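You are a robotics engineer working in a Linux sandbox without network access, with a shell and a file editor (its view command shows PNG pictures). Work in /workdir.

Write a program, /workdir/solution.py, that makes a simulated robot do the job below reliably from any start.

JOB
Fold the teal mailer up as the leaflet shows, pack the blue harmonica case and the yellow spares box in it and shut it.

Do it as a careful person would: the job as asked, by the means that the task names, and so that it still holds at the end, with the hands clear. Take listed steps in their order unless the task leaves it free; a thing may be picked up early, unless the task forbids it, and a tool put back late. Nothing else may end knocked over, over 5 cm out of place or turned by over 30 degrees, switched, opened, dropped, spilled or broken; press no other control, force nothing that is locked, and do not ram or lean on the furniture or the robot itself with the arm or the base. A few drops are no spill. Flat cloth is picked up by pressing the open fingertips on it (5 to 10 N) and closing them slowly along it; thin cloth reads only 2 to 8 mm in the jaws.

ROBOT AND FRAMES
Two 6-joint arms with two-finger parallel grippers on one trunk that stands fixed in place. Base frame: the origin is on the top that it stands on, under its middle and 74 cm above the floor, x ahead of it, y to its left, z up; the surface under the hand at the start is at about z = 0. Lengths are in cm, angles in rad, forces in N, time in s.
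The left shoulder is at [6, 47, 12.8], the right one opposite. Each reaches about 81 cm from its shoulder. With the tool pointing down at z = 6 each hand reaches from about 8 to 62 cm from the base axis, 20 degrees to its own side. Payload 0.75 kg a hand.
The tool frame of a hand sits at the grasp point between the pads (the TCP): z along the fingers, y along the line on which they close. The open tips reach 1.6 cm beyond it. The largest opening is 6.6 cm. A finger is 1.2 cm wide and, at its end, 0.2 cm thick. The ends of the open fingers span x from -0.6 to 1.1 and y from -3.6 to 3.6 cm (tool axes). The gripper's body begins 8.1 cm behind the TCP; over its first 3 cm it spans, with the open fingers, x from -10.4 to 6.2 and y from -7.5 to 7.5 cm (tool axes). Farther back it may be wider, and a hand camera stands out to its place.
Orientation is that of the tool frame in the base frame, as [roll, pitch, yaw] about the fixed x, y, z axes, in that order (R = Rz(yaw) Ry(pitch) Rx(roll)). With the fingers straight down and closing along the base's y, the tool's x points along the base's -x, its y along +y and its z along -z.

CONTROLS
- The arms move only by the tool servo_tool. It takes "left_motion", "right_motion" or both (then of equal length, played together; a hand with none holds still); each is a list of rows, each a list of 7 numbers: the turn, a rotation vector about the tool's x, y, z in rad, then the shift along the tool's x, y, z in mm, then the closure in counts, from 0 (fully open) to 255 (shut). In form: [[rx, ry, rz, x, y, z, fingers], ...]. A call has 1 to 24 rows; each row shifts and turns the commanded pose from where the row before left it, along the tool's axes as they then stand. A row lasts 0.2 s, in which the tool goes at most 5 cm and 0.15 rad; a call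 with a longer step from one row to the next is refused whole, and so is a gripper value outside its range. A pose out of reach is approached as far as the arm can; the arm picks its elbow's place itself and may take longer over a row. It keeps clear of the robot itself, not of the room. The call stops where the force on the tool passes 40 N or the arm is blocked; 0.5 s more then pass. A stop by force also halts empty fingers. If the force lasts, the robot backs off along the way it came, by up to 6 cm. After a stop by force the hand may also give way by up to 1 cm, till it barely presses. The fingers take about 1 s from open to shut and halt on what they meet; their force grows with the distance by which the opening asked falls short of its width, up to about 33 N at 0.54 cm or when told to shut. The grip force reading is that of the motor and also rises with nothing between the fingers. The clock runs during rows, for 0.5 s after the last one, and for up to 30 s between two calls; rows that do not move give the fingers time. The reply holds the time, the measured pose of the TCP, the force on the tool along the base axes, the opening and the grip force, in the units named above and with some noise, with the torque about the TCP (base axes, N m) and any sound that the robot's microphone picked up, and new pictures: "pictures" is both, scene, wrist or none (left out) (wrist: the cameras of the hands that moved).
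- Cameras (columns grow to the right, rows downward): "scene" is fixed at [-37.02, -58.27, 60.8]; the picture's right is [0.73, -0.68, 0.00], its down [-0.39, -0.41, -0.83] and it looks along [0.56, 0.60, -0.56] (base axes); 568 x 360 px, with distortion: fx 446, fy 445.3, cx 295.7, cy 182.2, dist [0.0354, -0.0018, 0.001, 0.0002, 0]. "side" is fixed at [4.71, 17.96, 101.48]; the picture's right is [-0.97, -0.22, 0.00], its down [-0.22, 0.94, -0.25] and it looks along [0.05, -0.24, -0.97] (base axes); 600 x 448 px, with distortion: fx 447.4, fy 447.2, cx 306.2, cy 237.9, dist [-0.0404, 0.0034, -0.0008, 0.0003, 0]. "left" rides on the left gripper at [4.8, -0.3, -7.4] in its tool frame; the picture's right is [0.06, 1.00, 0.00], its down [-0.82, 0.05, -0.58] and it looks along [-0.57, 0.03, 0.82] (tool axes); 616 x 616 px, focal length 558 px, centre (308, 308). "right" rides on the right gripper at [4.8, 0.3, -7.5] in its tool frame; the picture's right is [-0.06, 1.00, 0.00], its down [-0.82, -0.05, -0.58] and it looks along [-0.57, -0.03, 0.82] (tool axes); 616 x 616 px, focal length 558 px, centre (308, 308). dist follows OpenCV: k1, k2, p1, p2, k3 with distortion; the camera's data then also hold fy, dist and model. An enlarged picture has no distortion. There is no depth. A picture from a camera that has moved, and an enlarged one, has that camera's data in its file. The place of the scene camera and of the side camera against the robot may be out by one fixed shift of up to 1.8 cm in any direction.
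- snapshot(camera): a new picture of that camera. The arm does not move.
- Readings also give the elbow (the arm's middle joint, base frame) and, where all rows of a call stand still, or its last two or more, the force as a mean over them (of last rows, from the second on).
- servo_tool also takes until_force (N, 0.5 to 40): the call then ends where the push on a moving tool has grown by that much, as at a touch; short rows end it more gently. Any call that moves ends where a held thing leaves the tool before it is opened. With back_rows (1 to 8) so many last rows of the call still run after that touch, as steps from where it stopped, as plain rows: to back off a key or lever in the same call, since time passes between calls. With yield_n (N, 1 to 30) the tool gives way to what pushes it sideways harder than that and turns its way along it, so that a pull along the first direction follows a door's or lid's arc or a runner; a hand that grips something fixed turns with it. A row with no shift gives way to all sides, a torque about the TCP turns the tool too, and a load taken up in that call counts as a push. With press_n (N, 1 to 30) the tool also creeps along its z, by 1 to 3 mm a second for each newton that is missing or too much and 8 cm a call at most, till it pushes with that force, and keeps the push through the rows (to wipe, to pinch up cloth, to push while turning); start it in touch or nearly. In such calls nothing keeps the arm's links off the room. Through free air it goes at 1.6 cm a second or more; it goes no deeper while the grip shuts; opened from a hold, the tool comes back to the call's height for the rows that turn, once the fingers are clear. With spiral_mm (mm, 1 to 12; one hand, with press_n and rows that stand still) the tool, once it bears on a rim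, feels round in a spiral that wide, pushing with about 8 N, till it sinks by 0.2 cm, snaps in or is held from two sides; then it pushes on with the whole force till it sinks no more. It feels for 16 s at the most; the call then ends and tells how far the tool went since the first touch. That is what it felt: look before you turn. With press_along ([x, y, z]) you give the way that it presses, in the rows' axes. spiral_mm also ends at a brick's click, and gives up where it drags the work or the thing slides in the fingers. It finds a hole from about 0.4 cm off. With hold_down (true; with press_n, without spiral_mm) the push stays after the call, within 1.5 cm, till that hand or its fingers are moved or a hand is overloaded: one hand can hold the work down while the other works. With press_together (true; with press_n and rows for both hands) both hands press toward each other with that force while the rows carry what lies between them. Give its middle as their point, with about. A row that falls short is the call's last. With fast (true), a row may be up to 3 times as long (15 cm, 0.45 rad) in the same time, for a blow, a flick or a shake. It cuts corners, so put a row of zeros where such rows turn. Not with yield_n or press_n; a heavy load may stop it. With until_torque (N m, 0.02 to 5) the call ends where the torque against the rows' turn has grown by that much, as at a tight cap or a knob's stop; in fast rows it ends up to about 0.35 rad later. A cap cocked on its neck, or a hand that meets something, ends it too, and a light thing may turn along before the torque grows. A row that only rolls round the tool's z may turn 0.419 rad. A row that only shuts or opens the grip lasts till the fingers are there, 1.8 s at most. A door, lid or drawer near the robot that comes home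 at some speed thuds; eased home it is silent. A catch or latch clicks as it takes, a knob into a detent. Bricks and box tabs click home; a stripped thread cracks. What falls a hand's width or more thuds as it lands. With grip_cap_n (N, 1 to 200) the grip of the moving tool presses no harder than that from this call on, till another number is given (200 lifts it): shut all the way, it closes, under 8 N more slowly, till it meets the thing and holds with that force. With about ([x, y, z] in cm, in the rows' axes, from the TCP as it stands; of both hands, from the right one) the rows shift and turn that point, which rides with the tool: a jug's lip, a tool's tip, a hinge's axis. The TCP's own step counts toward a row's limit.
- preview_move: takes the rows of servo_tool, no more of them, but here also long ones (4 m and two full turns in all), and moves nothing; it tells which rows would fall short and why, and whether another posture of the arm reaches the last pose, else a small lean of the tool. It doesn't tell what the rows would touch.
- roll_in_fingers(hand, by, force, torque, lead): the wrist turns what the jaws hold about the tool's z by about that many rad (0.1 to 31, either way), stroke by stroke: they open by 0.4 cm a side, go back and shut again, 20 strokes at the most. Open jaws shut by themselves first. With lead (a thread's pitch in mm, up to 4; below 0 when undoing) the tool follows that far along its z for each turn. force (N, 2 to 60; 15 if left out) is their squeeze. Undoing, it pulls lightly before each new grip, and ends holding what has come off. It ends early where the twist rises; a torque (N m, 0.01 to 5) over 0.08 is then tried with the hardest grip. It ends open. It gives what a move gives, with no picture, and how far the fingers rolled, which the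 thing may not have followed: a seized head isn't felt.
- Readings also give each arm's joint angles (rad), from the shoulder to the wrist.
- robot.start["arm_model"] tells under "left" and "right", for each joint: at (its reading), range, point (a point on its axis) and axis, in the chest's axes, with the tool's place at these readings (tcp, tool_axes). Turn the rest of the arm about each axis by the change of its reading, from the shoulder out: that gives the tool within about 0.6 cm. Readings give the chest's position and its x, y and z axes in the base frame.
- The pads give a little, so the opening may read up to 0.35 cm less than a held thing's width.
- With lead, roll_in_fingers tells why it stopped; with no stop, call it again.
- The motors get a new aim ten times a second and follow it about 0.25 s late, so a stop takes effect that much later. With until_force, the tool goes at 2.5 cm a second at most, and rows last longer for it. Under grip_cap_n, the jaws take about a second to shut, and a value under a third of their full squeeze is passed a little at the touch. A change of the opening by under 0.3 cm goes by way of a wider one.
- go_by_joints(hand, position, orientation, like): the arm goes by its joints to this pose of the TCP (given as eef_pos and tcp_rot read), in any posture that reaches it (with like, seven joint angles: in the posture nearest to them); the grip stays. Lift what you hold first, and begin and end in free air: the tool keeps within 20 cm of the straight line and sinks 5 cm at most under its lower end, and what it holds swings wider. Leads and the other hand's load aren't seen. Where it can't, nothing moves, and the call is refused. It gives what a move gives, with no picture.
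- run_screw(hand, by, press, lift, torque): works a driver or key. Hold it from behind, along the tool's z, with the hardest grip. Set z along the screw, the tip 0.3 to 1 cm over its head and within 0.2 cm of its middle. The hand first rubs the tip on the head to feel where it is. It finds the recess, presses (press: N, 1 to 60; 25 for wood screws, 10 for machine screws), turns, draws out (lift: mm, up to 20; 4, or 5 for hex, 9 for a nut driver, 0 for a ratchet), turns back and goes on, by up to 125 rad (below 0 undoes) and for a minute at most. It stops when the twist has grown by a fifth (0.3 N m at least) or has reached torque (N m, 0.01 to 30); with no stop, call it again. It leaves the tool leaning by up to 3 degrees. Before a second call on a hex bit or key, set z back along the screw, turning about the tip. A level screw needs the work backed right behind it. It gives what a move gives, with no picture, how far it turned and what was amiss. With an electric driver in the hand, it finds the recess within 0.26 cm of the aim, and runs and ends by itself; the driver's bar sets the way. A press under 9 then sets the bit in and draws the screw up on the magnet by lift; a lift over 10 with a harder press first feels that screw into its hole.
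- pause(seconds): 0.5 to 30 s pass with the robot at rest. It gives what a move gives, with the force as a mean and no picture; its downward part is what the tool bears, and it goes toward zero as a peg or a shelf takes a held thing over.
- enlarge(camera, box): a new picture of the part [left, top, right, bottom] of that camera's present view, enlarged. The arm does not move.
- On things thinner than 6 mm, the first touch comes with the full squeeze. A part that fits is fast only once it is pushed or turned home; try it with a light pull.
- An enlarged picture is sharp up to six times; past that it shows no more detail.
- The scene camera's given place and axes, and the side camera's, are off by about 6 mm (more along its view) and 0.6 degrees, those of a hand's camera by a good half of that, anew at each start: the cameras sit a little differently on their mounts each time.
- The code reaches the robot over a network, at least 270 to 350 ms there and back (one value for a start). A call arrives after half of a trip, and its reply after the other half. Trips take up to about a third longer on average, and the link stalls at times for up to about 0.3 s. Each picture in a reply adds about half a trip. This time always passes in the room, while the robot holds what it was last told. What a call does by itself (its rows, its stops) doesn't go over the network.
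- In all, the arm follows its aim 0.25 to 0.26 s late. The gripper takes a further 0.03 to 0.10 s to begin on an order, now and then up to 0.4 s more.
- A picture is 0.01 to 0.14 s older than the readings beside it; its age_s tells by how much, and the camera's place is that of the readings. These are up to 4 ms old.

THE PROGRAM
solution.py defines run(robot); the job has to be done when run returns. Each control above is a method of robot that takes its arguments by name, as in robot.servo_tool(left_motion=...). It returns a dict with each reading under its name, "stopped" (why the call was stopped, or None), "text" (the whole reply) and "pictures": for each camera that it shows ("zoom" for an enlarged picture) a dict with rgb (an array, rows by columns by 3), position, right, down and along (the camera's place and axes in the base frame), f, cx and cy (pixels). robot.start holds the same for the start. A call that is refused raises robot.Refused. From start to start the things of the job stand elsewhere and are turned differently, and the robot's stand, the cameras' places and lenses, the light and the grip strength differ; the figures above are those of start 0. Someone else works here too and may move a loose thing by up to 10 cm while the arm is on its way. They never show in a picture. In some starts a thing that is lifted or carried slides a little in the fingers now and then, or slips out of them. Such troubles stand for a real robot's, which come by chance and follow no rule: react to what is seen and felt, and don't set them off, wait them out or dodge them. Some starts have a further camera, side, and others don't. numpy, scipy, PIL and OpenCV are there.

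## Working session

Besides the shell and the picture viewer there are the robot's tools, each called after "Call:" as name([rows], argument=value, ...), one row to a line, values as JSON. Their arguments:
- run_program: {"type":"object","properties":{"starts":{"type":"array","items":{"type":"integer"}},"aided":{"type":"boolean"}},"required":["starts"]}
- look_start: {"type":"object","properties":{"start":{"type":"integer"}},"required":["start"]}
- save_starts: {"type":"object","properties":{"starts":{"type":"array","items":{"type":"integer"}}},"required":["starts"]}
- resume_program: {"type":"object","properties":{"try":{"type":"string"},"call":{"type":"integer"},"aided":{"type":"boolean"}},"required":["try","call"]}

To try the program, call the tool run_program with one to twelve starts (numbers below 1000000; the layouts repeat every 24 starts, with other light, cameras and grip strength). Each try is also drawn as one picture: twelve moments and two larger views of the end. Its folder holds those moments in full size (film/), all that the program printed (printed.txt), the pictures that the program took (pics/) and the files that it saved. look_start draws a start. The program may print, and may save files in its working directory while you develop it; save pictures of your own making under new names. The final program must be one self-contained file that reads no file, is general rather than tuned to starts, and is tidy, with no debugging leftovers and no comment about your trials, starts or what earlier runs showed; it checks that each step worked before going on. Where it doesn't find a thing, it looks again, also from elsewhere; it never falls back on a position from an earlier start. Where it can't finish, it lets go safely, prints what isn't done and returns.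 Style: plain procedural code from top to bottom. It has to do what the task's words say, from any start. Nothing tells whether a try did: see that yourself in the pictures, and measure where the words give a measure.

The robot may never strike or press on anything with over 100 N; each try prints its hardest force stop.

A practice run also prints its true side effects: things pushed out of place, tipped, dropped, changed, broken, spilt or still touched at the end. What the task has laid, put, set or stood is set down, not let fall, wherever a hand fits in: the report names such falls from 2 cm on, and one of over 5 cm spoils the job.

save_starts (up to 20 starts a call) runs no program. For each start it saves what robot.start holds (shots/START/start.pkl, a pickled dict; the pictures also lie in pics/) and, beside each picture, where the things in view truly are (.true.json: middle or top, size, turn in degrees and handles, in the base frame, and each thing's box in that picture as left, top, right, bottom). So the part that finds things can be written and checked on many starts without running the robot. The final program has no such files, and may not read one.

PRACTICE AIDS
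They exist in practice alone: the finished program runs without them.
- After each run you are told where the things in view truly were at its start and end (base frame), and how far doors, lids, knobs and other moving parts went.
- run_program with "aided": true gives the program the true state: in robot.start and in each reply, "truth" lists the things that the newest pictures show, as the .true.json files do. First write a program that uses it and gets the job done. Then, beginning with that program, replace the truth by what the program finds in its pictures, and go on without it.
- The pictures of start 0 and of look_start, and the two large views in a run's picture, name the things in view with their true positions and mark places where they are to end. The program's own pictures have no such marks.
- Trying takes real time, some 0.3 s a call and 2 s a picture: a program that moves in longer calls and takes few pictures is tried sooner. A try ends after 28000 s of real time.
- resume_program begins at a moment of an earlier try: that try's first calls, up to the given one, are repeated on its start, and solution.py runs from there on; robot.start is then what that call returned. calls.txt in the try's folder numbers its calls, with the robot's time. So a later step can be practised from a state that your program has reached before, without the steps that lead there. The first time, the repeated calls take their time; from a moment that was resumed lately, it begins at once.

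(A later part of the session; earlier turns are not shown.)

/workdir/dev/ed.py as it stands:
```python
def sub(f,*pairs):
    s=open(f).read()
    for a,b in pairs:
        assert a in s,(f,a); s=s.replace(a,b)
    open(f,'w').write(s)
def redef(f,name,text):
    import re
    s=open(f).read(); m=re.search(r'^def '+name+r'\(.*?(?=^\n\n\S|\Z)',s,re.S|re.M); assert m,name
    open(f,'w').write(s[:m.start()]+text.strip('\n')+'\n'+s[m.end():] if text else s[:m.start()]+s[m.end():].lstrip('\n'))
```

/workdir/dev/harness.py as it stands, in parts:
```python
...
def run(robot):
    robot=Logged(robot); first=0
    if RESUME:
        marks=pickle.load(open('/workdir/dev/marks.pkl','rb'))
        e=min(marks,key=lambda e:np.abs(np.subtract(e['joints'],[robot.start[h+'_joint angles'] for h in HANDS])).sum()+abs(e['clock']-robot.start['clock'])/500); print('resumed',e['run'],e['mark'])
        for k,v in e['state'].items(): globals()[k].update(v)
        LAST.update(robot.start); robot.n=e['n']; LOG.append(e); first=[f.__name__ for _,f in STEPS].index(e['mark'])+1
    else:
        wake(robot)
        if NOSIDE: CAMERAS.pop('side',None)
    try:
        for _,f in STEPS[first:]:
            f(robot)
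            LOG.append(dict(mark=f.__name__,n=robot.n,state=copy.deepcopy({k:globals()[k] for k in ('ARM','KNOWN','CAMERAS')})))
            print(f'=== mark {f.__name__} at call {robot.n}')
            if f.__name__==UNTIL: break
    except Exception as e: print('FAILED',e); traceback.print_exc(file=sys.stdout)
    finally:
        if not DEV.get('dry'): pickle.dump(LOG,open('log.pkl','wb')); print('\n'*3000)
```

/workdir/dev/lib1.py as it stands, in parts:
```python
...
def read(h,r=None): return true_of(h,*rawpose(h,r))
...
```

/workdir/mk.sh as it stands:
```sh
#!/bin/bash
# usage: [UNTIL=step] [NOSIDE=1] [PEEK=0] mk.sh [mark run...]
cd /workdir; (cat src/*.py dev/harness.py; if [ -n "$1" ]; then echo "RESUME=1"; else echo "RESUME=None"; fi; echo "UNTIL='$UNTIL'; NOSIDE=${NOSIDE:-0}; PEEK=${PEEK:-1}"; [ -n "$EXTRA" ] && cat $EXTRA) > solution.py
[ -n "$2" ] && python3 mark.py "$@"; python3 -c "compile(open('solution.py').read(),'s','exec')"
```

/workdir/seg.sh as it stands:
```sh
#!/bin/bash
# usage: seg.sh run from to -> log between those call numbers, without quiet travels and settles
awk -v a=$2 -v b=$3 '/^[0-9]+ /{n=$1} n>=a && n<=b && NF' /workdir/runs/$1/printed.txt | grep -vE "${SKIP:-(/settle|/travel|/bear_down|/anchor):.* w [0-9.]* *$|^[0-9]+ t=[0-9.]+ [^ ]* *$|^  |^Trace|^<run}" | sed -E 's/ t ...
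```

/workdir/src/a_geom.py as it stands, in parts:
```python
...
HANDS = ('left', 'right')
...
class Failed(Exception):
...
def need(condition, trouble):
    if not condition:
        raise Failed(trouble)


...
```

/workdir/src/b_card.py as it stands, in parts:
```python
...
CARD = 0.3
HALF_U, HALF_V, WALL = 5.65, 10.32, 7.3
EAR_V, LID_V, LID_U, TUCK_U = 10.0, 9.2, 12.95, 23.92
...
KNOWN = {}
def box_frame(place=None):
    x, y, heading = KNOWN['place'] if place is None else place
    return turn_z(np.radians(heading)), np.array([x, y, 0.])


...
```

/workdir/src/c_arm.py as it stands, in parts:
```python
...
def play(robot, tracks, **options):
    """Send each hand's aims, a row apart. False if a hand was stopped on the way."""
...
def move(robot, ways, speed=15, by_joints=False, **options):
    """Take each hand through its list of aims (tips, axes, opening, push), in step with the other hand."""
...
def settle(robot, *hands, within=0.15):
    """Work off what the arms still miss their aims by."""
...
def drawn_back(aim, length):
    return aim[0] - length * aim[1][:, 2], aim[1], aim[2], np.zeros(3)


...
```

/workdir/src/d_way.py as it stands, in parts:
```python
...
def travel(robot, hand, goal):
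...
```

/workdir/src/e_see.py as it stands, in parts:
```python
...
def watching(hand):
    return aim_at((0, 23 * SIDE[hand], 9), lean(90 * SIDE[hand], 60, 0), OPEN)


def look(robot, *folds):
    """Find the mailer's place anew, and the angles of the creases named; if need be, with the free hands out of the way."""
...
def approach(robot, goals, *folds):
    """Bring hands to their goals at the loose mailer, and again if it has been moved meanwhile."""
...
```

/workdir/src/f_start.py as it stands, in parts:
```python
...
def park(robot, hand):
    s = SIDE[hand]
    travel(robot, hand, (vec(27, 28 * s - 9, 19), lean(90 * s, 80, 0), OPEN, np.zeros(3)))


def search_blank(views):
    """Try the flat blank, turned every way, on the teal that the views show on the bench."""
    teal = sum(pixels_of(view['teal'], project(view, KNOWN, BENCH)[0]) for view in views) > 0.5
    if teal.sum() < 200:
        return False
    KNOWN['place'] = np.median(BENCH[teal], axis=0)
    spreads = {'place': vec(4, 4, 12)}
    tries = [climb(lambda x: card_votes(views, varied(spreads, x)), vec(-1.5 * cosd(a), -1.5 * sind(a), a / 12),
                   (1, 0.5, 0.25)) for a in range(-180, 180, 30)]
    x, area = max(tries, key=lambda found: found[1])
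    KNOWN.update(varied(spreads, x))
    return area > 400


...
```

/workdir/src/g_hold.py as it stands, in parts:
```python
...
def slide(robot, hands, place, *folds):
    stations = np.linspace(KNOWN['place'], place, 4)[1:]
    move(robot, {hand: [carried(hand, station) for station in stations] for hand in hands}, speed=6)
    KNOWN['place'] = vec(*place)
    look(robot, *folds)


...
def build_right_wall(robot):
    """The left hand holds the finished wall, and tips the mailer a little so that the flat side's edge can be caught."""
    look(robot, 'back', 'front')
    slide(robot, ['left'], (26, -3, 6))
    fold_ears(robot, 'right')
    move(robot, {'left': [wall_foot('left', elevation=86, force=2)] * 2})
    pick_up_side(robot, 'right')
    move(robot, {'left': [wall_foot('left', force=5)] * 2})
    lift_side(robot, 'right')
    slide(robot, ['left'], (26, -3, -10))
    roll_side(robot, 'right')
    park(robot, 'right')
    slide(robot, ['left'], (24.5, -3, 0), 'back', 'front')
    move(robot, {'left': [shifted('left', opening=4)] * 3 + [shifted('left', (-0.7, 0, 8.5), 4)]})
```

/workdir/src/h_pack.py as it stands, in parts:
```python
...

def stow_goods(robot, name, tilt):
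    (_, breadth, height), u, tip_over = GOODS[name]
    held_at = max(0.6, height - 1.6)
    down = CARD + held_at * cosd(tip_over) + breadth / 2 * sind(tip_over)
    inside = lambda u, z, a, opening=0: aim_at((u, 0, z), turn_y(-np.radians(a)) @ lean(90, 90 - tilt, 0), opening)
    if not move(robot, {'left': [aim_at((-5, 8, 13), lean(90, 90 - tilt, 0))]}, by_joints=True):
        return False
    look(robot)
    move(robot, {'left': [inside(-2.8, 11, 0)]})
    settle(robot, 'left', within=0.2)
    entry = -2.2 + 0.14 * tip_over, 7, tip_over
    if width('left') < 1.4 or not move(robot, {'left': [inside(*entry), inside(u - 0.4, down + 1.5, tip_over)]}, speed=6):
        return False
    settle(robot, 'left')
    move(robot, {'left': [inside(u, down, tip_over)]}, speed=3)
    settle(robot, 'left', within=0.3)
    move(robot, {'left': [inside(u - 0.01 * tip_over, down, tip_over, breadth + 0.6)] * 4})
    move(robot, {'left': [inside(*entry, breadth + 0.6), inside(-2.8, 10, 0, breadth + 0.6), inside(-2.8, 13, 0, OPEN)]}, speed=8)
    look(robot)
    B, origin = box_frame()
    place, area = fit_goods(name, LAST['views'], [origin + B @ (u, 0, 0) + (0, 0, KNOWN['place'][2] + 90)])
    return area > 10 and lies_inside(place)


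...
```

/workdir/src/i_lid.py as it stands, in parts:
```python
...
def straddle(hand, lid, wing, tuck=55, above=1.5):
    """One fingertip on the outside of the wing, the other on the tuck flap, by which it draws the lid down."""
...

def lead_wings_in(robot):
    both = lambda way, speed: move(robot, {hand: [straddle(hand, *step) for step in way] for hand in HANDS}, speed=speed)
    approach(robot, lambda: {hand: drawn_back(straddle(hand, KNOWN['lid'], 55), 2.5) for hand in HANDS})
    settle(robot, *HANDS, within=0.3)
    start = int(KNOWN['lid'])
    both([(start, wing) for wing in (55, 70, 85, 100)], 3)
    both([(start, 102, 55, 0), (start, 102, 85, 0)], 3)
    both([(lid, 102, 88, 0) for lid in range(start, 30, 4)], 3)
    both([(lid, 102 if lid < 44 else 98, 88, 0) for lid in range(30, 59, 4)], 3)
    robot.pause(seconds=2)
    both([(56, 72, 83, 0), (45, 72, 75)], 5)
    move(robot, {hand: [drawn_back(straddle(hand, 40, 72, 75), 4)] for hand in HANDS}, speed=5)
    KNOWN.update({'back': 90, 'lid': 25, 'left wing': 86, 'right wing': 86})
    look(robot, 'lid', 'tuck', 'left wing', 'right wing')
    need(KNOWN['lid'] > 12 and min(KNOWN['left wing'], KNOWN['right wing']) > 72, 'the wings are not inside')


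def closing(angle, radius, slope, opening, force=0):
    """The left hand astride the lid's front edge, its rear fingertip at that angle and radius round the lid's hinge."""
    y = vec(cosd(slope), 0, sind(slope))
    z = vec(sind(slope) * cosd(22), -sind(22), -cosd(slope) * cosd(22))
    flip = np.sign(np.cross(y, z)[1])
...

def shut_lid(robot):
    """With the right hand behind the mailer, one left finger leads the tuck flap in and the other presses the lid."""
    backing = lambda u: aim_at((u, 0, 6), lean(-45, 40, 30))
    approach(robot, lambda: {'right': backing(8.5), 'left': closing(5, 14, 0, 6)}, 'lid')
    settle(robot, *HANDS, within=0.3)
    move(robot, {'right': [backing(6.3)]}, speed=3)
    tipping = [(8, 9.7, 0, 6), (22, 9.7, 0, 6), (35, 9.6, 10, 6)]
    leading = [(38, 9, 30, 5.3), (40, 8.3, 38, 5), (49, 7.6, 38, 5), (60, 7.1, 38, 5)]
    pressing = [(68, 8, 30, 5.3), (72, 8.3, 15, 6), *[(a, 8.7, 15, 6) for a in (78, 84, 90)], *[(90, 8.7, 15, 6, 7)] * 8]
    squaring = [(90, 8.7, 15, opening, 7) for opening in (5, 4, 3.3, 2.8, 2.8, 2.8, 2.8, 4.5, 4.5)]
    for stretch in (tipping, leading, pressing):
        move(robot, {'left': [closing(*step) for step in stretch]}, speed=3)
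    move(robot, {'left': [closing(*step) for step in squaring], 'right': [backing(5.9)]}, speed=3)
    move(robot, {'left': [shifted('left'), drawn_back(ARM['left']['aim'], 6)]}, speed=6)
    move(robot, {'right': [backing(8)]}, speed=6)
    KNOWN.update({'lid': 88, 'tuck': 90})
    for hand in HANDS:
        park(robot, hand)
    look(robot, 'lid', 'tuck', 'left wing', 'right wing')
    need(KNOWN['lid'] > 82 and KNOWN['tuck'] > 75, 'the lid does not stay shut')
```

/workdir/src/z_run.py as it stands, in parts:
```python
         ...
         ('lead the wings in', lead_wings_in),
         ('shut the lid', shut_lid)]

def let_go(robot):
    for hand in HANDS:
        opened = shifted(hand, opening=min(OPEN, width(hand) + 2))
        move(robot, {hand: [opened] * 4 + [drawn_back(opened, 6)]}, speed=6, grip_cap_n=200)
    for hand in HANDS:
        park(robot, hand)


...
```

```bash
cd /workdir; W=220 ./seg.sh 058_start67 330 400; grep "shut_lid" runs/058_start67/printed.txt | sed -E 's/ (yello|blue ):[-0-9. ]*//g' | cut -c1-200
```

```text
334 preview left hand would fall
335 preview left hand would fall
336 preview left hand would fall
337 preview left hand would fall
338 preview left hand would fall
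339 preview left hand would fall
340 preview left hand would fall
341 preview left hand would fall
342 preview left hand would fall
343 preview left hand would fall
344 preview left hand would fall
345 preview left hand would fall
346 preview left hand would fall
347 preview left hand would fall
348 preview left hand would fall
349 preview left hand would fall
350 preview left hand would fall
351 preview left hand would fall
352 preview left hand would fall
353 preview left hand would fall
354 preview left hand would fall
355 preview left hand would fall
356 preview left hand would fall
357 preview left hand would fall
358 preview left hand would fall
359 preview left hand would fall
360 preview left hand would fall
361 preview every row is in reac
SEE28 pick_goods:1231 blue h [8.7 33.6 4.2] area 146 err 0.3 0.1 -1 z 1.8 tilt 0.0 inbox -16.3 36.5 1.8
367 pick_goods:1237 | l -9.9 37.1 1.9 e -0 0 3 F 4 -11 -3 w 5.99 
369 pick_goods:1239 | l -9.8 37.0 1.5 e 1 -1 2 F -2 -2 20 w 4.39 
370 pick_goods:1246 | l -9.9 32.7 1.6 e -1 1 1 F -3 13 7 w 4.37 >> blue :8.4 29.2 1.9 5.0 4.0 
371 pick_goods:1247 | l -9.9 32.7 6.5 e -1 1 0 F -1 1 -10 w 5.47 
SEE35 search_goods:1195 blue h [8.4 29.2 4.4] area 138 err -0.0 0.0 -1 z 1.8 tilt 0.0 inbox -16.3 32.2 1.8
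377 preview every row is in reac
SEE37 pick_goods:1231 blue h [8.8 29.1 4.4] area 107 err 0.4 -0.1 -1 z 1.8 tilt 0.0 inbox -16.3 32.2 1.8
383 pick_goods:1237 | l -16.2 32.0 1.9 e 0 -2 3 F -1 -1 7 w 5.98 
386 pick_goods:1239 | l -16.1 32.2 1.7 e 2 0 0 F 1 -2 -5 w 3.94 
387 pick_goods:1242 | l -10.6 20.6 12.6 e 1 5 -4 F -6 11 -6 w 3.94 >> blue :14.0 17.7 12.7 5.0 1.0 
388 stow_goods:1261 | l -5.0 8.4 12.3 e 0 4 -7 F -4 15 -5 w 3.94 >> blue :19.8 5.4 12.4 90.0 1.0 
SEE44 stow_goods:1263 [24.8 -3.2 -0.3] d 0.0 -0.0 0.1 err 0.1 -0.2 -0.3 fit 242 336
393 stow_goods:1264 | l -2.7 0.4 10.0 e 1 4 -10 F -6 20 -6 w 3.94 >> blue :22.0 -2.6 10.1 90.0 1.0 
397 stow_goods:1267 | l -1.3 0.4 2.3 e 2 4 -7 F 2 -5 8 w 3.94 >> blue :23.4 -2.6 2.4 90.0 1.0 
SEE125 shut_lid/approach:728 [26.0 -2.3 -0.7] d -0.3 0.0 0.6 err 0.1 -0.1 0.3 fit 184 308 L=34/38 T=65/58
500 t=916.7 shut_lid/approach:730 | l 1.4 0.1 20.8 e 1 1 -6 F 12 -20 6 w 5.96 | r 8.7 0.2 5.8 e 2 2 -2 F -0 -1 3 w 0.00 
501 t=918.1 shut_lid/settle:336 | l 1.3 0.0 21.3 e 0 0 -1 F 4 -7 -2 w 5.96 | r 8.3 -0.1 5.5 e -2 -1 -5 F 14 11 -4 w 0.00 
502 t=919.3 shut_lid/settle:336 | r 8.3 -0.1 5.6 e -2 -1 -4 F 7 6 -5 w 0.00 
503 t=920.5 shut_lid/settle:336 | r 8.5 0.1 5.9 e 0 1 -1 F 0 -0 -8 w 0.00 
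504 t=922.2 shut_lid:1407 | r 6.6 -0.0 5.9 e 3 -0 -1 F 18 13 -5 w 0.00 
505 t=926.6 shut_lid:1413 | l -2.8 -0.1 14.8 e 1 -1 -0 F 6 -19 4 w 5.94 >> L:47 T:66 
506 t=930.1 shut_lid:1413 | l -2.8 -0.2 9.9 e -2 -2 5 F -1 -3 9 w 5.04 >> L:66 T:107 
507 t=935.1 shut_lid:1413 | l -5.7 0.1 6.7 e 3 1 0 F -1 7 14 w 6.10 >> B:88 L:94 T:85 
508 t=938.1 shut_lid:1414 | l -5.0 -0.0 6.8 e 3 -0 0 F 5 -14 8 w 4.55 | r 6.0 -0.0 5.8 e 1 -0 -2 F 16 12 -4 w 0.00 >> F:89 
509 t=940.3 shut_lid:1415 | l -6.8 2.3 12.1 e -0 0 -2 F 3 -17 -0 w 4.50 
510 t=941.7 shut_lid:1416 | r 8.1 0.0 5.8 e 1 0 -2 F -16 -12 2 w 0.00 
SEE139 shut_lid:1420 [25.9 -2.3 -1.1] d -0.1 -0.0 -0.4 err 0.1 -0.2 -0.1 fit 395 552 L=94/92 T=83/88 LW=92/89 RW=84/nan
=== mark shut_lid at call 516
```

```bash
cd /workdir && grep -h "stow_goods.*inbox" runs/04[67]*/printed.txt runs/05*/printed.txt | sed -E 's/^SEE[0-9]* [^ ]* (.).*area ([0-9]*) err (.*) z.*inbox (.*)/\1 \2 e \3 in \4/' | sort | paste - - - ; grep "lead_wings_in" runs/058_start67/printed.txt | sed -E 's/ (yello|blue ):[-0-9. ]*//g' | cut -c1-200 | tail -9
```

```text
b 21 e 0.1 -0.3 0 in -1.4 -0.1 1.7	b 27 e -0.3 0.5 2 in -1.3 0.0 1.7	b 28 e -0.0 0.0 -0 in -1.5 0.6 1.7
b 30 e 0.5 -0.1 1 in -1.1 0.6 1.7	b 33 e -0.7 -0.0 1 in -1.3 0.3 1.7	b 35 e -0.1 0.1 2 in -1.2 0.1 1.7
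b 37 e 0.1 0.1 4 in -1.0 -0.1 1.7	b 41 e -0.3 -0.2 2 in -1.2 -0.2 1.7	b 44 e 0.6 0.5 3 in -1.1 0.1 1.7
b 45 e 0.5 0.1 1 in -1.3 0.2 1.7	b 46 e -0.2 0.2 1 in -1.1 0.0 1.7	b 46 e 0.2 -0.2 1 in -1.2 -0.1 1.7
b 47 e -0.8 -0.0 -1 in -1.2 -0.2 1.7	b 49 e 0.0 0.0 1 in -1.2 0.0 1.7	y 33 e -0.4 0.1 -0 in 2.5 0.7 1.2
y 38 e -0.0 0.4 -0 in 3.3 0.5 1.2	y 39 e 0.5 0.0 -1 in 3.0 0.3 1.2	y 41 e -0.7 -0.2 -0 in 2.9 0.3 1.2
y 41 e 0.2 -0.1 -2 in 2.2 0.1 1.2	y 42 e 0.0 -0.2 -0 in 3.1 0.2 1.2	y 45 e 0.0 -0.2 -1 in 2.8 0.3 1.2
y 46 e -0.1 -0.2 0 in 2.8 0.3 1.2	y 49 e -0.0 -0.1 -0 in 2.8 0.0 1.2	y 49 e -0.2 -0.2 0 in 3.0 0.4 1.2
y 50 e -0.1 0.2 -0 in 2.9 -0.2 1.2	y 50 e 0.7 0.2 1 in 3.1 0.1 1.2	y 52 e -0.1 -0.3 2 in 3.5 0.2 1.2
y 55 e -0.7 -0.0 -1 in 2.9 0.5 1.2	y 56 e -0.3 -0.2 -1 in 3.1 0.0 1.2	y 58 e 0.1 -0.4 1 in 2.9 0.1 1.2
y 60 e 0.5 0.1 0 in 2.9 -0.3 1.2		
482 t=878.5 lead_wings_in:1380 | l 5.8 7.9 18.0 e -0 2 -3 F -10 11 1 w 6.53 | r 6.0 -7.9 18.3 e 1 -1 0 F -10 -10 2 w 6.50 >> LW:94 RW:100 
483 t=880.3 lead_wings_in:1381 | l 5.2 7.8 17.4 e 2 1 3 F -1 6 -5 w 4.28 | r 5.1 -7.6 17.5 e 1 0 3 F 1 -2 -7 w 4.30 >> T:76 LW:107 
484 t=884.4 lead_wings_in:1382 | l 0.9 7.7 15.9 e 3 1 6 F 10 -8 3 w 4.18 | r 0.8 -7.7 15.8 e 2 -1 5 F 11 6 0 w 4.12 >> L:22 T:83 place:25.2 -2.3 0.0 
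485 t=888.4 lead_wings_in:1383 | l -2.5 8.0 11.3 e 1 1 2 F 1 0 8 w 4.19 | r -2.6 -7.8 11.3 e 0 1 1 F 1 -2 5 w 4.14 >> L:56 LW:102 place:25.6 -2.2 -1.0blue :24.2 -2.3 1.7 89.0 0.0 
486 t=891.4 lead_wings_in:1384 
487 t=893.5 lead_wings_in:1385 | l -1.8 9.3 14.1 e 2 1 0 F -1 -2 6 w 5.96 | r -1.8 -9.1 14.1 e 1 1 1 F -4 1 5 w 5.96 >> L:40 T:60 LW:88 RW:88blue :24.5 -2.2 1.7 88.0 0.0 
488 t=895.5 lead_wings_in:1386 | l -1.5 12.9 16.6 e -0 1 3 F 8 -12 -4 w 5.96 | r -1.5 -12.7 16.7 e 0 1 4 F 8 10 -3 w 5.96 
SEE120 lead_wings_in:1388 [26.3 -2.3 -1.3] d 1.2 0.4 -0.0 err 0.4 -0.1 -0.3 fit 162 294 L=34/nan T=65/58 LW=93/88 RW=83/88
=== mark lead_wings_in at call 492
```

```bash
cd /workdir && python3 - <<'E'
exec(open('dev/ed.py').read())
sub('src/h_pack.py',("""def stow_goods(robot, name, tilt):
    (_, breadth, height), u""",'''def stow_goods(robot, name, tilt):
    """Lay the thing midway between the side walls, to leave room for the wings: it touches one and comes back by its play."""
    (length, breadth, height), u'''),
("""    settle(robot, 'left')
    move(robot, {'left': [inside(u, down, tip_over)]}, speed=3)
""","""    for aside in (-1.9, INNER_V - length / 2 + 0.1):
        KNOWN['place'] = KNOWN['place'] + aside * box_frame()[0][:, 1]
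        move(robot, {'left': [inside(u - 0.4, down + 1.5, tip_over)]}, speed=3)
        settle(robot, 'left')
    move(robot, {'left': [inside(u, down, tip_over)]}, speed=3)
"""))
sub('src/b_card.py' if 'HALF_U, HALF_V, WALL =' in open('src/b_card.py').read() else 'src/a_geom.py',("HALF_U, HALF_V, WALL = 5.65, 10.32, 7.3","HALF_U, HALF_V, INNER_V, WALL = 5.65, 10.32, 9.47, 7.3"))
sub('src/g_hold.py',("slide(robot, ['left'], (24.5, -3, 0), 'back', 'front')","slide(robot, ['left'], (24.5, -1.5, 0), 'back', 'front')"))
redef('src/i_lid.py','lead_wings_in','''
def lead_wings_in(robot):
    """Hold both wings in past square and draw the lid down so far that, sprung back, it keeps them between the walls."""
    both = lambda way, speed: move(robot, {hand: [straddle(hand, *step) for step in way] for hand in HANDS}, speed=speed)
    for _ in range(3):
        approach(robot, lambda: {hand: drawn_back(straddle(hand, KNOWN['lid'], 55), 2.5) for hand in HANDS})
        settle(robot, *HANDS, within=0.3)
        start = int(KNOWN['lid'])
        both([(start, wing) for wing in (55, 70, 85, 100)], 3)
        both([(start, 102, 55, 0), (start, 102, 85, 0)], 3)
        both([(lid, 102, 88, 0) for lid in (*range(start, 28, 4), 28)], 3)
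        both([(lid, 102 if lid < 44 else 98, 84, 0) for lid in range(30, 59, 4)], 3)
        robot.pause(seconds=2)
        both([(56, 72, 80, 0), (45, 72, 75)], 5)
        move(robot, {hand: [drawn_back(straddle(hand, 40, 72, 75), 4)] for hand in HANDS}, speed=5)
        KNOWN.update({'back': 90, 'lid': 35, 'left wing': 88, 'right wing': 88})
        look(robot, 'lid', 'tuck', 'left wing', 'right wing')
        if KNOWN['lid'] > 22 and min(KNOWN['left wing'], KNOWN['right wing']) > 72:
            return
    raise Failed('the wings are not inside')
''')
sub('src/i_lid.py',("def shut_lid(robot):","def press_lid_home(robot):"),
("""    KNOWN.update({'lid': 88, 'tuck': 90})
    for hand in HANDS:
        park(robot, hand)
    look(robot, 'lid', 'tuck', 'left wing', 'right wing')
    need(KNOWN['lid'] > 82 and KNOWN['tuck'] > 75, 'the lid does not stay shut')
""","""

def shut_lid(robot):
    for _ in range(3):
        press_lid_home(robot)
        KNOWN.update({'lid': 90, 'tuck': 88, 'left wing': 89, 'right wing': 89})
        for hand in HANDS:
            travel(robot, hand, drawn_back(watching(hand), 3))
        look(robot, 'lid', 'tuck')
        if KNOWN['lid'] > 82 and KNOWN['tuck'] > 75:
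            return
    raise Failed('the lid does not stay shut')
"""))
sub('src/z_run.py',("""         ('shut the lid', shut_lid)]""","""         ('shut the lid', shut_lid),
         ('take the hands away', park_hands)]"""),("""    for hand in HANDS:
        park(robot, hand)
""","    park_hands(robot)\n"))
sub('src/f_start.py',("""def search_blank""","""def park_hands(robot):
    for hand in HANDS:
        park(robot, hand)


def search_blank"""),("""        for hand in HANDS:
            park(robot, hand)
        if not""","""        park_hands(robot)
        if not"""))
sub('dev/harness.py',("traceback.print_exc(file=sys.stdout)","traceback.print_exc(file=sys.stdout); DEV.get('dry') or let_go(robot)"))
E
NOSIDE=1 ./mk.sh; timeout 500 python3 dry.py 9 2>&1 | tail -22 | cut -c1-200
```

```text
t=561 pack_one/stow_goods:1278  l card 0.05 rail-lid@2/3
t=563 pack_one/stow_goods:1280  l card 0.10 rail-lid@1/4
t=566 pack_one/stow_goods:1281  l card 0.71 rail-lid@1/10
235 preview 
t=595 pack_one/stow_goods:1272  l card 0.49 rail-lid@8/8
t=597 pack_one/stow_goods:1276  l card 0.49 rail-lid@3/4
t=598 pack_one/stow_goods:1276  l card 0.49 rail-lid@2/2
t=600 pack_one/stow_goods:1278  l card 0.01 rail-lid@3/3
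t=601 pack_one/stow_goods:1280  l card 0.01 rail-lid@1/4
t=604 pack_one/stow_goods:1281  l card 0.36 rail-lid@1/8
=== mark pack_goods at call 249
t=634 crease_lid_flaps/crease:1347  l card 0.30 rail-left wing@20/28
t=638 crease_lid_flaps/crease:1348  l card 0.32 rail-left wing@1/8
=== mark crease_lid_flaps at call 283
t=726 lead_wings_in:1396  r -elbow -2.57 @5/5
=== mark lead_wings_in at call 294
t=746 shut_lid/press_lid_home:1425  l card 0.00 cam-tuck@10/12
t=751 shut_lid/press_lid_home:1425  l card 0.01 rail-tuck@11/20
t=754 shut_lid/press_lid_home:1426  l card 0.00 rail-tuck@3/10
t=756 shut_lid/press_lid_home:1427  l card 0.01 rail-tuck@2/6
=== mark shut_lid at call 306
=== mark park_hands at call 308
```

Call:
run_program(starts=[72,75,76,77,78,81,84,85,87,92,93,94], aided=true)

```text
start 72: the program ran to its end; ended at 903 s after 438 calls; force stops 0; side effects: none; picture: runs/059_start72/film.png
truly, at the start (base frame, cm): teal mailer middle [6.8, -19.0, 0.2], turned -77.0 degrees; blue harmonica case middle [15.1, 24.0, 1.8], turned 2.0 degrees; teal mailer inside top [7.2, -18.9, 0.3], turned -77.0 degrees; yellow spares box middle [15.4, 16.8, 1.3], turned 2.0 degrees; teal mailer right lid wing middle [27.4, -26.5, 0.2], turned to 0.0 degrees (shut 90.0, open 0.0); teal mailer left lid wing middle [22.1, -3.3, 0.2], turned to 0.0 degrees (shut 90.0, open 0.0); mailer leaflet middle [55.4, -18.1, 13.3], turned -94.0 degrees; red patch lead middle [41.2, 24.2, 0.3]; teal mailer tuck flap middle [33.3, -12.9, 0.2], turned to -0.0 degrees (shut 90.0, open 0.0); teal mailer right back ear middle [18.5, -29.2, 0.2], turned to 0.0 degrees (shut 90.0, open 0.0); teal mailer lid middle [24.8, -14.9, 0.2], turned to -0.0 degrees (shut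 90.0, open 0.0); goods tray middle [15.3, 20.4, 0.6], turned -88.0 degrees; teal mailer left back ear middle [12.9, -4.8, 0.2], turned to 0.0 degrees (shut 90.0, open 0.0); red plug middle [50.9, 26.4, 0.6], turned -90.0 degrees; trackball ball middle [29.3, -54.3, 3.1], turned 85.0 degrees; teal mailer back wall middle [15.9, -16.9, 0.2], turned to -0.0 degrees (shut 90.0, open 0.0)
truly, at the end (base frame, cm): teal mailer middle [24.0, -3.0, 0.2], turned -91.0 degrees; blue harmonica case middle [22.8, -2.8, 1.7], turned 89.0 degrees; teal mailer inside top [24.4, -3.0, 0.3], turned -91.0 degrees; yellow spares box middle [27.0, -2.8, 1.2], turned 89.0 degrees; teal mailer left wall top middle [24.1, 7.0, 7.5], turned to 85.2 degrees (shut 90.0, open 0.0); teal mailer left outer wall middle [24.1, 7.4, 3.8], turned to 89.6 degrees (shut 90.0, open 0.0); teal mailer left lid wing middle [24.6, 6.3, 4.5], turned to 89.2 degrees (shut 90.0, open 0.0); teal mailer left back ear middle [27.3, 7.0, 3.7], turned to 89.5 degrees (shut 90.0, open 0.0); teal mailer left inner wall middle [24.1, 6.7, 3.9], turned to 94.2 degrees (shut 90.0, open 0.0); teal mailer left front ear middle [20.9, 7.1, 3.7], turned to 89.5 degrees (shut 90.0, open 0.0); goods tray middle [15.3, 20.4, 0.6], turned -88.0 degrees; trackball ball middle [29.3, -54.3, 3.1], turned 85.0 degrees; red patch lead middle [41.2, 24.2, 0.3]; teal mailer lid middle [24.3, -3.0, 7.2], turned to 93.9 degrees (shut 90.0, open 0.0); small white dish middle [29.3, -54.3, 1.0], turned -95.0 degrees; teal mailer right wall top middle [23.9, -13.0, 7.5], turned to 85.5 degrees (shut 90.0, open 0.0)
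truly, parts that move: teal mailer right lid wing turns from 90 (shut) to 0 (open) degrees: 0 at the start, -1.6 to 109.9 on the way, 89.2 at the end; teal mailer left lid wing turns from 90 (shut) to 0 (open) degrees: 0 at the start, -12.7 to 104.5 on the way, 89.2 at the end; teal mailer tuck flap turns from 90 (shut) to 0 (open) degrees: -0 at the start, -0 to 113.4 on the way, 85.5 at the end; teal mailer right back ear turns from 90 (shut) to 0 (open) degrees: 0 at the start, -31.4 to 144.8 on the way, 89.5 at the end; teal mailer lid turns from 90 (shut) to 0 (open) degrees: -0 at the start, -2.5 to 93.9 on the way, 93.9 at the end; teal mailer left back ear turns from 90 (shut) to 0 (open) degrees: 0 at the start, -43.1 to 144.3 on the way, 89.5 at the end; teal mailer back wall turns from 90 (shut) to 0 (open) degrees: -0 at the start, -0 to 149.3 on the way, 88.5 at the end; teal mailer right inner wall turns from 90 (shut) to 0 (open) degrees: 0 at the start, 0 to 110.2 on the way, 93.9 at the end

start 75: the program ran to its end; ended at 949 s after 433 calls; force stops 0; side effects: none; picture: runs/059_start75/film.png
truly, at the start (base frame, cm): teal mailer middle [8.8, -18.4, 0.2], turned -90.0 degrees; blue harmonica case middle [6.7, 24.2, 1.8], turned 3.0 degrees; teal mailer inside top [9.2, -18.4, 0.3], turned -90.0 degrees; yellow spares box middle [7.0, 17.0, 1.3], turned 3.0 degrees; teal mailer left lid wing middle [27.1, -6.5, 0.2], turned to 0.0 degrees (shut 90.0, open 0.0); mailer leaflet middle [49.3, -20.3, 13.3], turned -96.0 degrees; teal mailer left back ear middle [17.9, -5.9, 0.2], turned to 0.0 degrees (shut 90.0, open 0.0); teal mailer tuck flap middle [36.0, -18.3, 0.2], turned to -0.0 degrees (shut 90.0, open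 0.0); teal mailer right lid wing middle [27.2, -30.3, 0.2], turned to 0.0 degrees (shut 90.0, open 0.0); teal mailer lid middle [27.2, -18.4, 0.2], turned to -0.0 degrees (shut 90.0, open 0.0); teal mailer left wall top middle [8.7, -0.4, 0.2], turned to 0.0 degrees (shut 90.0, open 0.0); teal mailer left inner wall middle [8.7, 3.5, 0.2], turned to 0.0 degrees (shut 90.0, open 0.0); teal mailer left outer wall middle [8.7, -4.4, 0.2], turned to -0.0 degrees (shut 90.0, open 0.0); teal mailer back wall middle [18.1, -18.4, 0.2], turned to -0.0 degrees (shut 90.0, open 0.0); red patch lead middle [36.2, 24.2, 0.3]; teal mailer right back ear middle [18.0, -30.9, 0.2], turned to 0.0 degrees (shut 90.0, open 0.0)
truly, at the end (base frame, cm): teal mailer middle [24.0, -2.8, 0.2], turned -90.0 degrees; blue harmonica case middle [22.6, -2.4, 1.7], turned 88.0 degrees; teal mailer inside top [24.4, -2.8, 0.3], turned -90.0 degrees; yellow spares box middle [27.5, -2.6, 1.2], turned 90.0 degrees; teal mailer left wall top middle [23.9, 7.2, 7.5], turned to 89.5 degrees (shut 90.0, open 0.0); teal mailer left outer wall middle [23.9, 7.6, 3.8], turned to 89.6 degrees (shut 90.0, open 0.0); teal mailer left lid wing middle [24.1, 6.5, 4.5], turned to 89.2 degrees (shut 90.0, open 0.0); teal mailer left back ear middle [27.0, 7.2, 3.6], turned to 89.5 degrees (shut 90.0, open 0.0); teal mailer left inner wall middle [23.9, 6.9, 3.9], turned to 89.9 degrees (shut 90.0, open 0.0); teal mailer left front ear middle [20.7, 7.2, 3.7], turned to 89.5 degrees (shut 90.0, open 0.0); red patch lead middle [36.2, 24.2, 0.3]; trackball ball middle [20.2, -53.5, 3.1], turned 77.0 degrees; teal mailer lid middle [24.0, -2.8, 7.2], turned to 91.4 degrees (shut 90.0, open 0.0); small white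 dish middle [20.2, -53.5, 1.0], turned -103.0 degrees; teal mailer right wall top middle [24.1, -12.8, 7.5], turned to 84.7 degrees (shut 90.0, open 0.0); teal mailer back wall middle [29.6, -2.7, 3.8], turned to 91.0 degrees (shut 90.0, open 0.0)
truly, parts that move: teal mailer left lid wing turns from 90 (shut) to 0 (open) degrees: 0 at the start, -7.7 to 106.1 on the way, 89.2 at the end; teal mailer left back ear turns from 90 (shut) to 0 (open) degrees: 0 at the start, -42.5 to 144.5 on the way, 89.5 at the end; teal mailer tuck flap turns from 90 (shut) to 0 (open) degrees: -0 at the start, -0 to 108.1 on the way, 88.3 at the end; teal mailer right lid wing turns from 90 (shut) to 0 (open) degrees: 0 at the start, -1.4 to 105.3 on the way, 89.2 at the end; teal mailer lid turns from 90 (shut) to 0 (open) degrees: -0 at the start, -3.2 to 93.2 on the way, 91.4 at the end; teal mailer left wall top turns from 90 (shut) to 0 (open) degrees: 0 at the start, -0.1 to 97.4 on the way, 89.5 at the end; teal mailer left inner wall turns from 90 (shut) to 0 (open) degrees: 0 at the start, 0 to 109 on the way, 89.9 at the end; teal mailer left outer wall turns from 90 (shut) to 0 (open) degrees: -0 at the start, -0.1 to 90.3 on the way, 89.6 at the end

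start 76: the program ran to its end; ended at 960 s after 447 calls; force stops 0; side effects: none; picture: runs/059_start76/film.png
truly, at the start (base frame, cm): teal mailer middle [11.0, -18.4, 0.2], turned -93.0 degrees; blue harmonica case middle [12.3, 27.1, 1.8], turned -75.0 degrees; teal mailer inside top [11.4, -18.4, 0.3], turned -93.0 degrees; yellow spares box middle [5.3, 25.2, 1.3], turned -75.0 degrees; teal mailer lid middle [29.4, -19.4, 0.2], turned to -0.0 degrees (shut 90.0, open 0.0); teal mailer tuck flap middle [38.1, -19.9, 0.2], turned to -0.0 degrees (shut 90.0, open 0.0); red patch lead middle [41.2, 24.2, 0.3]; teal mailer back wall middle [20.3, -18.9, 0.2], turned to -0.0 degrees (shut 90.0, open 0.0); teal mailer left lid wing middle [30.0, -7.5, 0.2], turned to 0.0 degrees (shut 90.0, open 0.0); teal mailer right lid wing middle [28.6, -31.3, 0.2], turned to 0.0 degrees (shut 90.0, open 0.0); teal mailer left back ear middle [20.8, -6.4, 0.2], turned to 0.0 degrees (shut 90.0, open 0.0); teal mailer right back ear middle [19.4, -31.4, 0.2], turned to 0.0 degrees (shut 90.0, open 0.0); red plug middle [50.9, 21.8, 0.6], turned -90.0 degrees; mailer leaflet middle [56.5, -9.5, 13.3], turned -71.0 degrees; red plug middle [50.9, 26.4, 0.6], turned -90.0 degrees; teal mailer left inner wall middle [12.2, 3.5, 0.2], turned to 0.0 degrees (shut 90.0, open 0.0)
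truly, at the end (base frame, cm): teal mailer middle [24.4, -2.3, 0.2], turned -91.0 degrees; blue harmonica case middle [23.3, -2.1, 1.7], turned -91.0 degrees; teal mailer inside top [24.8, -2.3, 0.3], turned -91.0 degrees; yellow spares box middle [28.0, -2.2, 1.2], turned -91.0 degrees; teal mailer left wall top middle [24.7, 7.7, 7.5], turned to 85.7 degrees (shut 90.0, open 0.0); teal mailer left outer wall middle [24.7, 8.0, 3.8], turned to 89.6 degrees (shut 90.0, open 0.0); teal mailer left lid wing middle [25.0, 6.9, 4.5], turned to 89.2 degrees (shut 90.0, open 0.0); teal mailer left back ear middle [27.8, 7.6, 3.7], turned to 89.5 degrees (shut 90.0, open 0.0); teal mailer left inner wall middle [24.6, 7.3, 3.9], turned to 93.7 degrees (shut 90.0, open 0.0); teal mailer left front ear middle [21.5, 7.8, 3.7], turned to 89.5 degrees (shut 90.0, open 0.0); red patch lead middle [41.2, 24.2, 0.3]; teal mailer lid middle [24.7, -2.3, 7.2], turned to 93.1 degrees (shut 90.0, open 0.0); trackball ball middle [25.9, -57.1, 3.1], turned 85.0 degrees; teal mailer back wall middle [30.1, -2.5, 3.8], turned to 89.3 degrees (shut 90.0, open 0.0); goods tray middle [8.8, 26.1, 0.6], turned -165.0 degrees; teal mailer right wall top middle [24.2, -12.3, 7.5], turned to 86.4 degrees (shut 90.0, open 0.0)
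truly, parts that move: teal mailer lid turns from 90 (shut) to 0 (open) degrees: -0 at the start, -2.4 to 93.1 on the way, 93.1 at the end; teal mailer tuck flap turns from 90 (shut) to 0 (open) degrees: -0 at the start, -0 to 108.1 on the way, 86.4 at the end; teal mailer back wall turns from 90 (shut) to 0 (open) degrees: -0 at the start, -0 to 149 on the way, 89.3 at the end; teal mailer left lid wing turns from 90 (shut) to 0 (open) degrees: 0 at the start, -12.2 to 106.7 on the way, 89.2 at the end; teal mailer right lid wing turns from 90 (shut) to 0 (open) degrees: 0 at the start, -1.1 to 106.2 on the way, 89.2 at the end; teal mailer left back ear turns from 90 (shut) to 0 (open) degrees: 0 at the start, -41.9 to 146.4 on the way, 89.5 at the end; teal mailer right back ear turns from 90 (shut) to 0 (open) degrees: 0 at the start, -30.1 to 143.7 on the way, 89.5 at the end; teal mailer left inner wall turns from 90 (shut) to 0 (open) degrees: 0 at the start, 0 to 110.8 on the way, 93.7 at the end

start 77: the program ran to its end; ended at 916 s after 460 calls; force stops 0; side effects: none; picture: runs/059_start77/film.png
truly, at the start (base frame, cm): teal mailer middle [13.2, -13.6, 0.2], turned -102.0 degrees; blue harmonica case middle [14.0, 24.6, 1.8], turned 0.0 degrees; teal mailer inside top [13.6, -13.7, 0.3], turned -102.0 degrees; yellow spares box middle [14.0, 17.4, 1.3], turned 0.0 degrees; teal mailer tuck flap middle [39.9, -19.0, 0.2], turned to -0.0 degrees (shut 90.0, open 0.0); mailer leaflet middle [54.9, -21.2, 13.3], turned -87.0 degrees; teal mailer lid middle [31.3, -17.3, 0.2], turned to -0.0 degrees (shut 90.0, open 0.0); teal mailer left lid wing middle [33.6, -5.6, 0.2], turned to 0.0 degrees (shut 90.0, open 0.0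); red patch lead middle [41.2, 24.2, 0.3]; teal mailer right lid wing middle [28.9, -28.9, 0.2], turned to 0.0 degrees (shut 90.0, open 0.0); teal mailer back wall middle [22.4, -15.5, 0.2], turned to -0.0 degrees (shut 90.0, open 0.0); teal mailer left inner wall middle [17.6, 7.9, 0.2], turned to 0.0 degrees (shut 90.0, open 0.0); teal mailer left back ear middle [24.7, -3.2, 0.2], turned to 0.0 degrees (shut 90.0, open 0.0); teal mailer left wall top middle [16.8, 4.0, 0.2], turned to 0.0 degrees (shut 90.0, open 0.0); red plug middle [50.9, 21.8, 0.6], turned -90.0 degrees; teal mailer right back ear middle [19.7, -27.7, 0.2], turned to 0.0 degrees (shut 90.0, open 0.0)
truly, at the end (base frame, cm): teal mailer middle [24.7, -3.5, 0.2], turned -91.0 degrees; blue harmonica case middle [23.3, -3.3, 1.7], turned 87.0 degrees; teal mailer inside top [25.1, -3.5, 0.3], turned -91.0 degrees; yellow spares box middle [28.2, -3.1, 1.2], turned 89.0 degrees; teal mailer left wall top middle [24.9, 6.6, 7.5], turned to 79.3 degrees (shut 90.0, open 0.0); teal mailer left outer wall middle [24.9, 6.9, 3.8], turned to 89.7 degrees (shut 90.0, open 0.0); teal mailer left lid wing middle [25.1, 5.8, 4.5], turned to 89.2 degrees (shut 90.0, open 0.0); teal mailer left back ear middle [28.0, 6.5, 3.6], turned to 89.5 degrees (shut 90.0, open 0.0); teal mailer left inner wall middle [24.9, 6.2, 4.0], turned to 100.0 degrees (shut 90.0, open 0.0); teal mailer left front ear middle [21.8, 6.6, 3.7], turned to 89.5 degrees (shut 90.0, open 0.0); goods tray middle [14.0, 21.0, 0.6], turned -90.0 degrees; red patch lead middle [41.2, 24.2, 0.3]; trackball ball middle [25.4, -56.4, 3.1], turned 113.0 degrees; teal mailer lid middle [24.7, -3.5, 7.2], turned to 91.5 degrees (shut 90.0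, open 0.0); small white dish middle [25.4, -56.4, 1.0], turned -67.0 degrees; teal mailer right wall top middle [24.4, -13.5, 7.5], turned to 83.4 degrees (shut 90.0, open 0.0)
truly, parts that move: teal mailer tuck flap turns from 90 (shut) to 0 (open) degrees: -0 at the start, -0 to 104.8 on the way, 88.1 at the end; teal mailer lid turns from 90 (shut) to 0 (open) degrees: -0 at the start, -1.2 to 94.5 on the way, 91.5 at the end; teal mailer left lid wing turns from 90 (shut) to 0 (open) degrees: 0 at the start, -11.4 to 107.8 on the way, 89.2 at the end; teal mailer right lid wing turns from 90 (shut) to 0 (open) degrees: 0 at the start, -1 to 106.9 on the way, 89.2 at the end; teal mailer back wall turns from 90 (shut) to 0 (open) degrees: -0 at the start, -0 to 148.9 on the way, 90.9 at the end; teal mailer left inner wall turns from 90 (shut) to 0 (open) degrees: 0 at the start, 0 to 109.5 on the way, 100 at the end; teal mailer left back ear turns from 90 (shut) to 0 (open) degrees: 0 at the start, -41.3 to 143.6 on the way, 89.5 at the end; teal mailer left wall top turns from 90 (shut) to 0 (open) degrees: 0 at the start, 0 to 88.5 on the way, 79.3 at the end

start 78: the program ran to its end; ended at 1104 s after 558 calls; force stops 0; side effects: none; picture: runs/059_start78/film.png
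truly, at the start (base frame, cm): teal mailer middle [12.5, -20.5, 0.2], turned -127.0 degrees; blue harmonica case middle [8.1, 26.2, 1.8], turned -1.0 degrees; teal mailer inside top [12.9, -20.8, 0.3], turned -127.0 degrees; yellow spares box middle [7.9, 19.0, 1.3], turned -1.0 degrees; teal mailer left inner wall middle [25.8, -3.1, 0.2], turned to 0.0 degrees (shut 90.0, open 0.0); teal mailer left wall top middle [23.4, -6.2, 0.2], turned to 0.0 degrees (shut 90.0, open 0.0); teal mailer left outer wall middle [21.0, -9.4, 0.2], turned to -0.0 degrees (shut 90.0, open 0.0); teal mailer left back ear middle [27.4, -16.1, 0.2], turned to 0.0 degrees (shut 90.0, open 0.0); teal mailer left front ear middle [12.8, -5.0, 0.2], turned to -0.0 degrees (shut 90.0, open 0.0); teal mailer lid middle [27.2, -31.7, 0.2], turned to -0.0 degrees (shut 90.0, open 0.0); teal mailer tuck flap middle [34.2, -37.0, 0.2], turned to -0.0 degrees (shut 90.0, open 0.0); teal mailer left lid wing middle [34.4, -22.2, 0.2], turned to 0.0 degrees (shut 90.0, open 0.0); teal mailer back wall middle [20.0, -26.2, 0.2], turned to -0.0 degrees (shut 90.0, open 0.0); mailer leaflet middle [55.5, -11.4, 13.3], turned -94.0 degrees; teal mailer right lid wing middle [20.0, -41.1, 0.2], turned to 0.0 degrees (shut 90.0, open 0.0); red patch lead middle [41.2, 24.2, 0.3]
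truly, at the end (base frame, cm): teal mailer middle [24.9, -2.4, 0.2], turned -91.0 degrees; blue harmonica case middle [23.6, -2.0, 1.7], turned -92.0 degrees; teal mailer inside top [25.3, -2.4, 0.3], turned -91.0 degrees; yellow spares box middle [28.4, -2.1, 1.2], turned 89.0 degrees; teal mailer left wall top middle [25.0, 7.7, 7.5], turned to 82.3 degrees (shut 90.0, open 0.0); teal mailer left outer wall middle [25.0, 8.0, 3.8], turned to 89.7 degrees (shut 90.0, open 0.0); teal mailer left lid wing middle [25.3, 6.9, 4.5], turned to 89.2 degrees (shut 90.0, open 0.0); teal mailer left inner wall middle [25.0, 7.3, 4.0], turned to 97.1 degrees (shut 90.0, open 0.0); teal mailer left back ear middle [28.1, 7.6, 3.7], turned to 89.5 degrees (shut 90.0, open 0.0); teal mailer left front ear middle [21.8, 7.7, 3.7], turned to 89.5 degrees (shut 90.0, open 0.0); red patch lead middle [41.2, 24.2, 0.3]; teal mailer lid middle [25.0, -2.4, 7.2], turned to 92.4 degrees (shut 90.0, open 0.0); trackball ball middle [27.8, -56.3, 3.1], turned 64.0 degrees; teal mailer back wall middle [30.5, -2.4, 3.8], turned to 90.0 degrees (shut 90.0, open 0.0); goods tray middle [8.0, 22.6, 0.6], turned -91.0 degrees; small white dish middle [27.8, -56.3, 1.0], turned -116.0 degrees
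truly, parts that move: teal mailer left inner wall turns from 90 (shut) to 0 (open) degrees: 0 at the start, 0 to 110.4 on the way, 97.1 at the end; teal mailer left wall top turns from 90 (shut) to 0 (open) degrees: 0 at the start, 0 to 91.5 on the way, 82.3 at the end; teal mailer left outer wall turns from 90 (shut) to 0 (open) degrees: -0 at the start, -0.1 to 90.3 on the way, 89.7 at the end; teal mailer left back ear turns from 90 (shut) to 0 (open) degrees: 0 at the start, -41.8 to 142.2 on the way, 89.5 at the end; teal mailer left front ear turns from 90 (shut) to 0 (open) degrees: -0 at the start, -5.1 to 140.9 on the way, 89.5 at the end; teal mailer lid turns from 90 (shut) to 0 (open) degrees: -0 at the start, -1.4 to 94.7 on the way, 92.4 at the end; teal mailer tuck flap turns from 90 (shut) to 0 (open) degrees: -0 at the start, -0 to 106.6 on the way, 87.2 at the end; teal mailer left lid wing turns from 90 (shut) to 0 (open) degrees: 0 at the start, -10.3 to 105.7 on the way, 89.2 at the end

start 81: the program ran to its end; ended at 324 s after 172 calls; force stops 2, the hardest at 40 N; side effects: none; picture: runs/059_start81/film.png
truly, at the start (base frame, cm): teal mailer middle [12.3, -14.1, 0.2], turned -93.0 degrees; blue harmonica case middle [12.8, 26.3, 1.8], turned -109.0 degrees; teal mailer inside top [12.7, -14.2, 0.3], turned -93.0 degrees; yellow spares box middle [6.0, 28.7, 1.3], turned -109.0 degrees; teal mailer left lid wing middle [31.2, -3.1, 0.2], turned to 0.0 degrees (shut 90.0, open 0.0); teal mailer lid middle [30.7, -15.0, 0.2], turned to -0.0 degrees (shut 90.0, open 0.0); teal mailer tuck flap middle [39.5, -15.5, 0.2], turned to -0.0 degrees (shut 90.0, open 0.0); mailer leaflet middle [55.9, -16.1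, 13.3], turned -105.0 degrees; teal mailer left back ear middle [22.0, -2.1, 0.2], turned to 0.0 degrees (shut 90.0, open 0.0); red patch lead middle [41.2, 24.2, 0.3]; teal mailer back wall middle [21.6, -14.6, 0.2], turned to -0.0 degrees (shut 90.0, open 0.0); red t-shirt middle [39.7, 43.3, 4.8], its own corners (two of the hem, then the upper outer ends) [[38.9, 52.7, 0.7], [41.7, 42.3, 0.6], [26.8, 51.3, 1.6], [45.7, 50.3, 0.5]], the middle of its top edge [36.5, 32.2, 0.8], 12% lying open; white tub middle [37.5, 42.5, 4.3], turned -90.0 degrees; red plug middle [50.9, 26.4, 0.6], turned -90.0 degrees; teal mailer right lid wing middle [30.1, -26.9, 0.2], turned to 0.0 degrees (shut 90.0, open 0.0); red plug middle [50.9, 21.9, 0.6], turned -90.0 degrees
truly, at the end (base frame, cm): teal mailer middle [30.1, -17.8, 0.2], turned -93.0 degrees; blue harmonica case middle [12.8, 26.3, 1.8], turned -109.0 degrees; teal mailer inside top [30.5, -17.8, 0.3], turned -93.0 degrees; yellow spares box middle [6.0, 28.7, 1.3], turned -109.0 degrees; teal mailer right lid wing middle [37.6, -30.2, 12.6], turned to 0.1 degrees (shut 90.0, open 0.0); teal mailer right back ear middle [36.3, -30.6, 3.5], turned to -11.6 degrees (shut 90.0, open 0.0); teal mailer right wall top middle [29.1, -35.8, 0.2], turned to 0.1 degrees (shut 90.0, open 0.0); teal mailer right inner wall middle [28.9, -39.7, 0.2], turned to 0.1 degrees (shut 90.0, open 0.0); teal mailer right outer wall middle [29.3, -31.8, 0.2], turned to -0.0 degrees (shut 90.0, open 0.0); teal mailer tuck flap middle [40.1, -18.4, 21.3], turned to -0.0 degrees (shut 90.0, open 0.0); teal mailer lid middle [38.3, -18.3, 12.7], turned to -0.2 degrees (shut 90.0, open 0.0); teal mailer right front ear middle [20.3,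 -29.8, 0.2], turned to 0.0 degrees (shut 90.0, open 0.0); red patch lead middle [41.2, 24.2, 0.3]; trackball ball middle [25.6, -54.9, 3.1], turned 108.0 degrees; teal mailer left inner wall middle [31.3, 4.1, 0.2], turned to -0.0 degrees (shut 90.0, open 0.0); teal mailer back wall middle [36.5, -18.2, 3.7], turned to 78.6 degrees (shut 90.0, open 0.0)
truly, parts that move: teal mailer left lid wing turns from 90 (shut) to 0 (open) degrees: 0 at the start, 0 to 0.2 on the way, 0.1 at the end; teal mailer lid turns from 90 (shut) to 0 (open) degrees: -0 at the start, -0.3 to -0 on the way, -0.2 at the end; teal mailer tuck flap turns from 90 (shut) to 0 (open) degrees: -0 at the start, -0 to -0 on the way, -0 at the end; teal mailer left back ear turns from 90 (shut) to 0 (open) degrees: 0 at the start, -41.8 to 60.8 on the way, -11.2 at the end; teal mailer back wall turns from 90 (shut) to 0 (open) degrees: -0 at the start, -0 to 146.9 on the way, 78.6 at the end; teal mailer right lid wing turns from 90 (shut) to 0 (open) degrees: 0 at the start, 0 to 0.1 on the way, 0.1 at the end; teal mailer left inner wall turns from 90 (shut) to 0 (open) degrees: 0 at the start, 0 to 0 on the way, -0 at the end; teal mailer left wall top turns from 90 (shut) to 0 (open) degrees: 0 at the start, 0 to 0.5 on the way, 0.3 at the end

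start 84: the program ran to its end; ended at 938 s after 441 calls; force stops 0; side effects: none; picture: runs/059_start84/film.png
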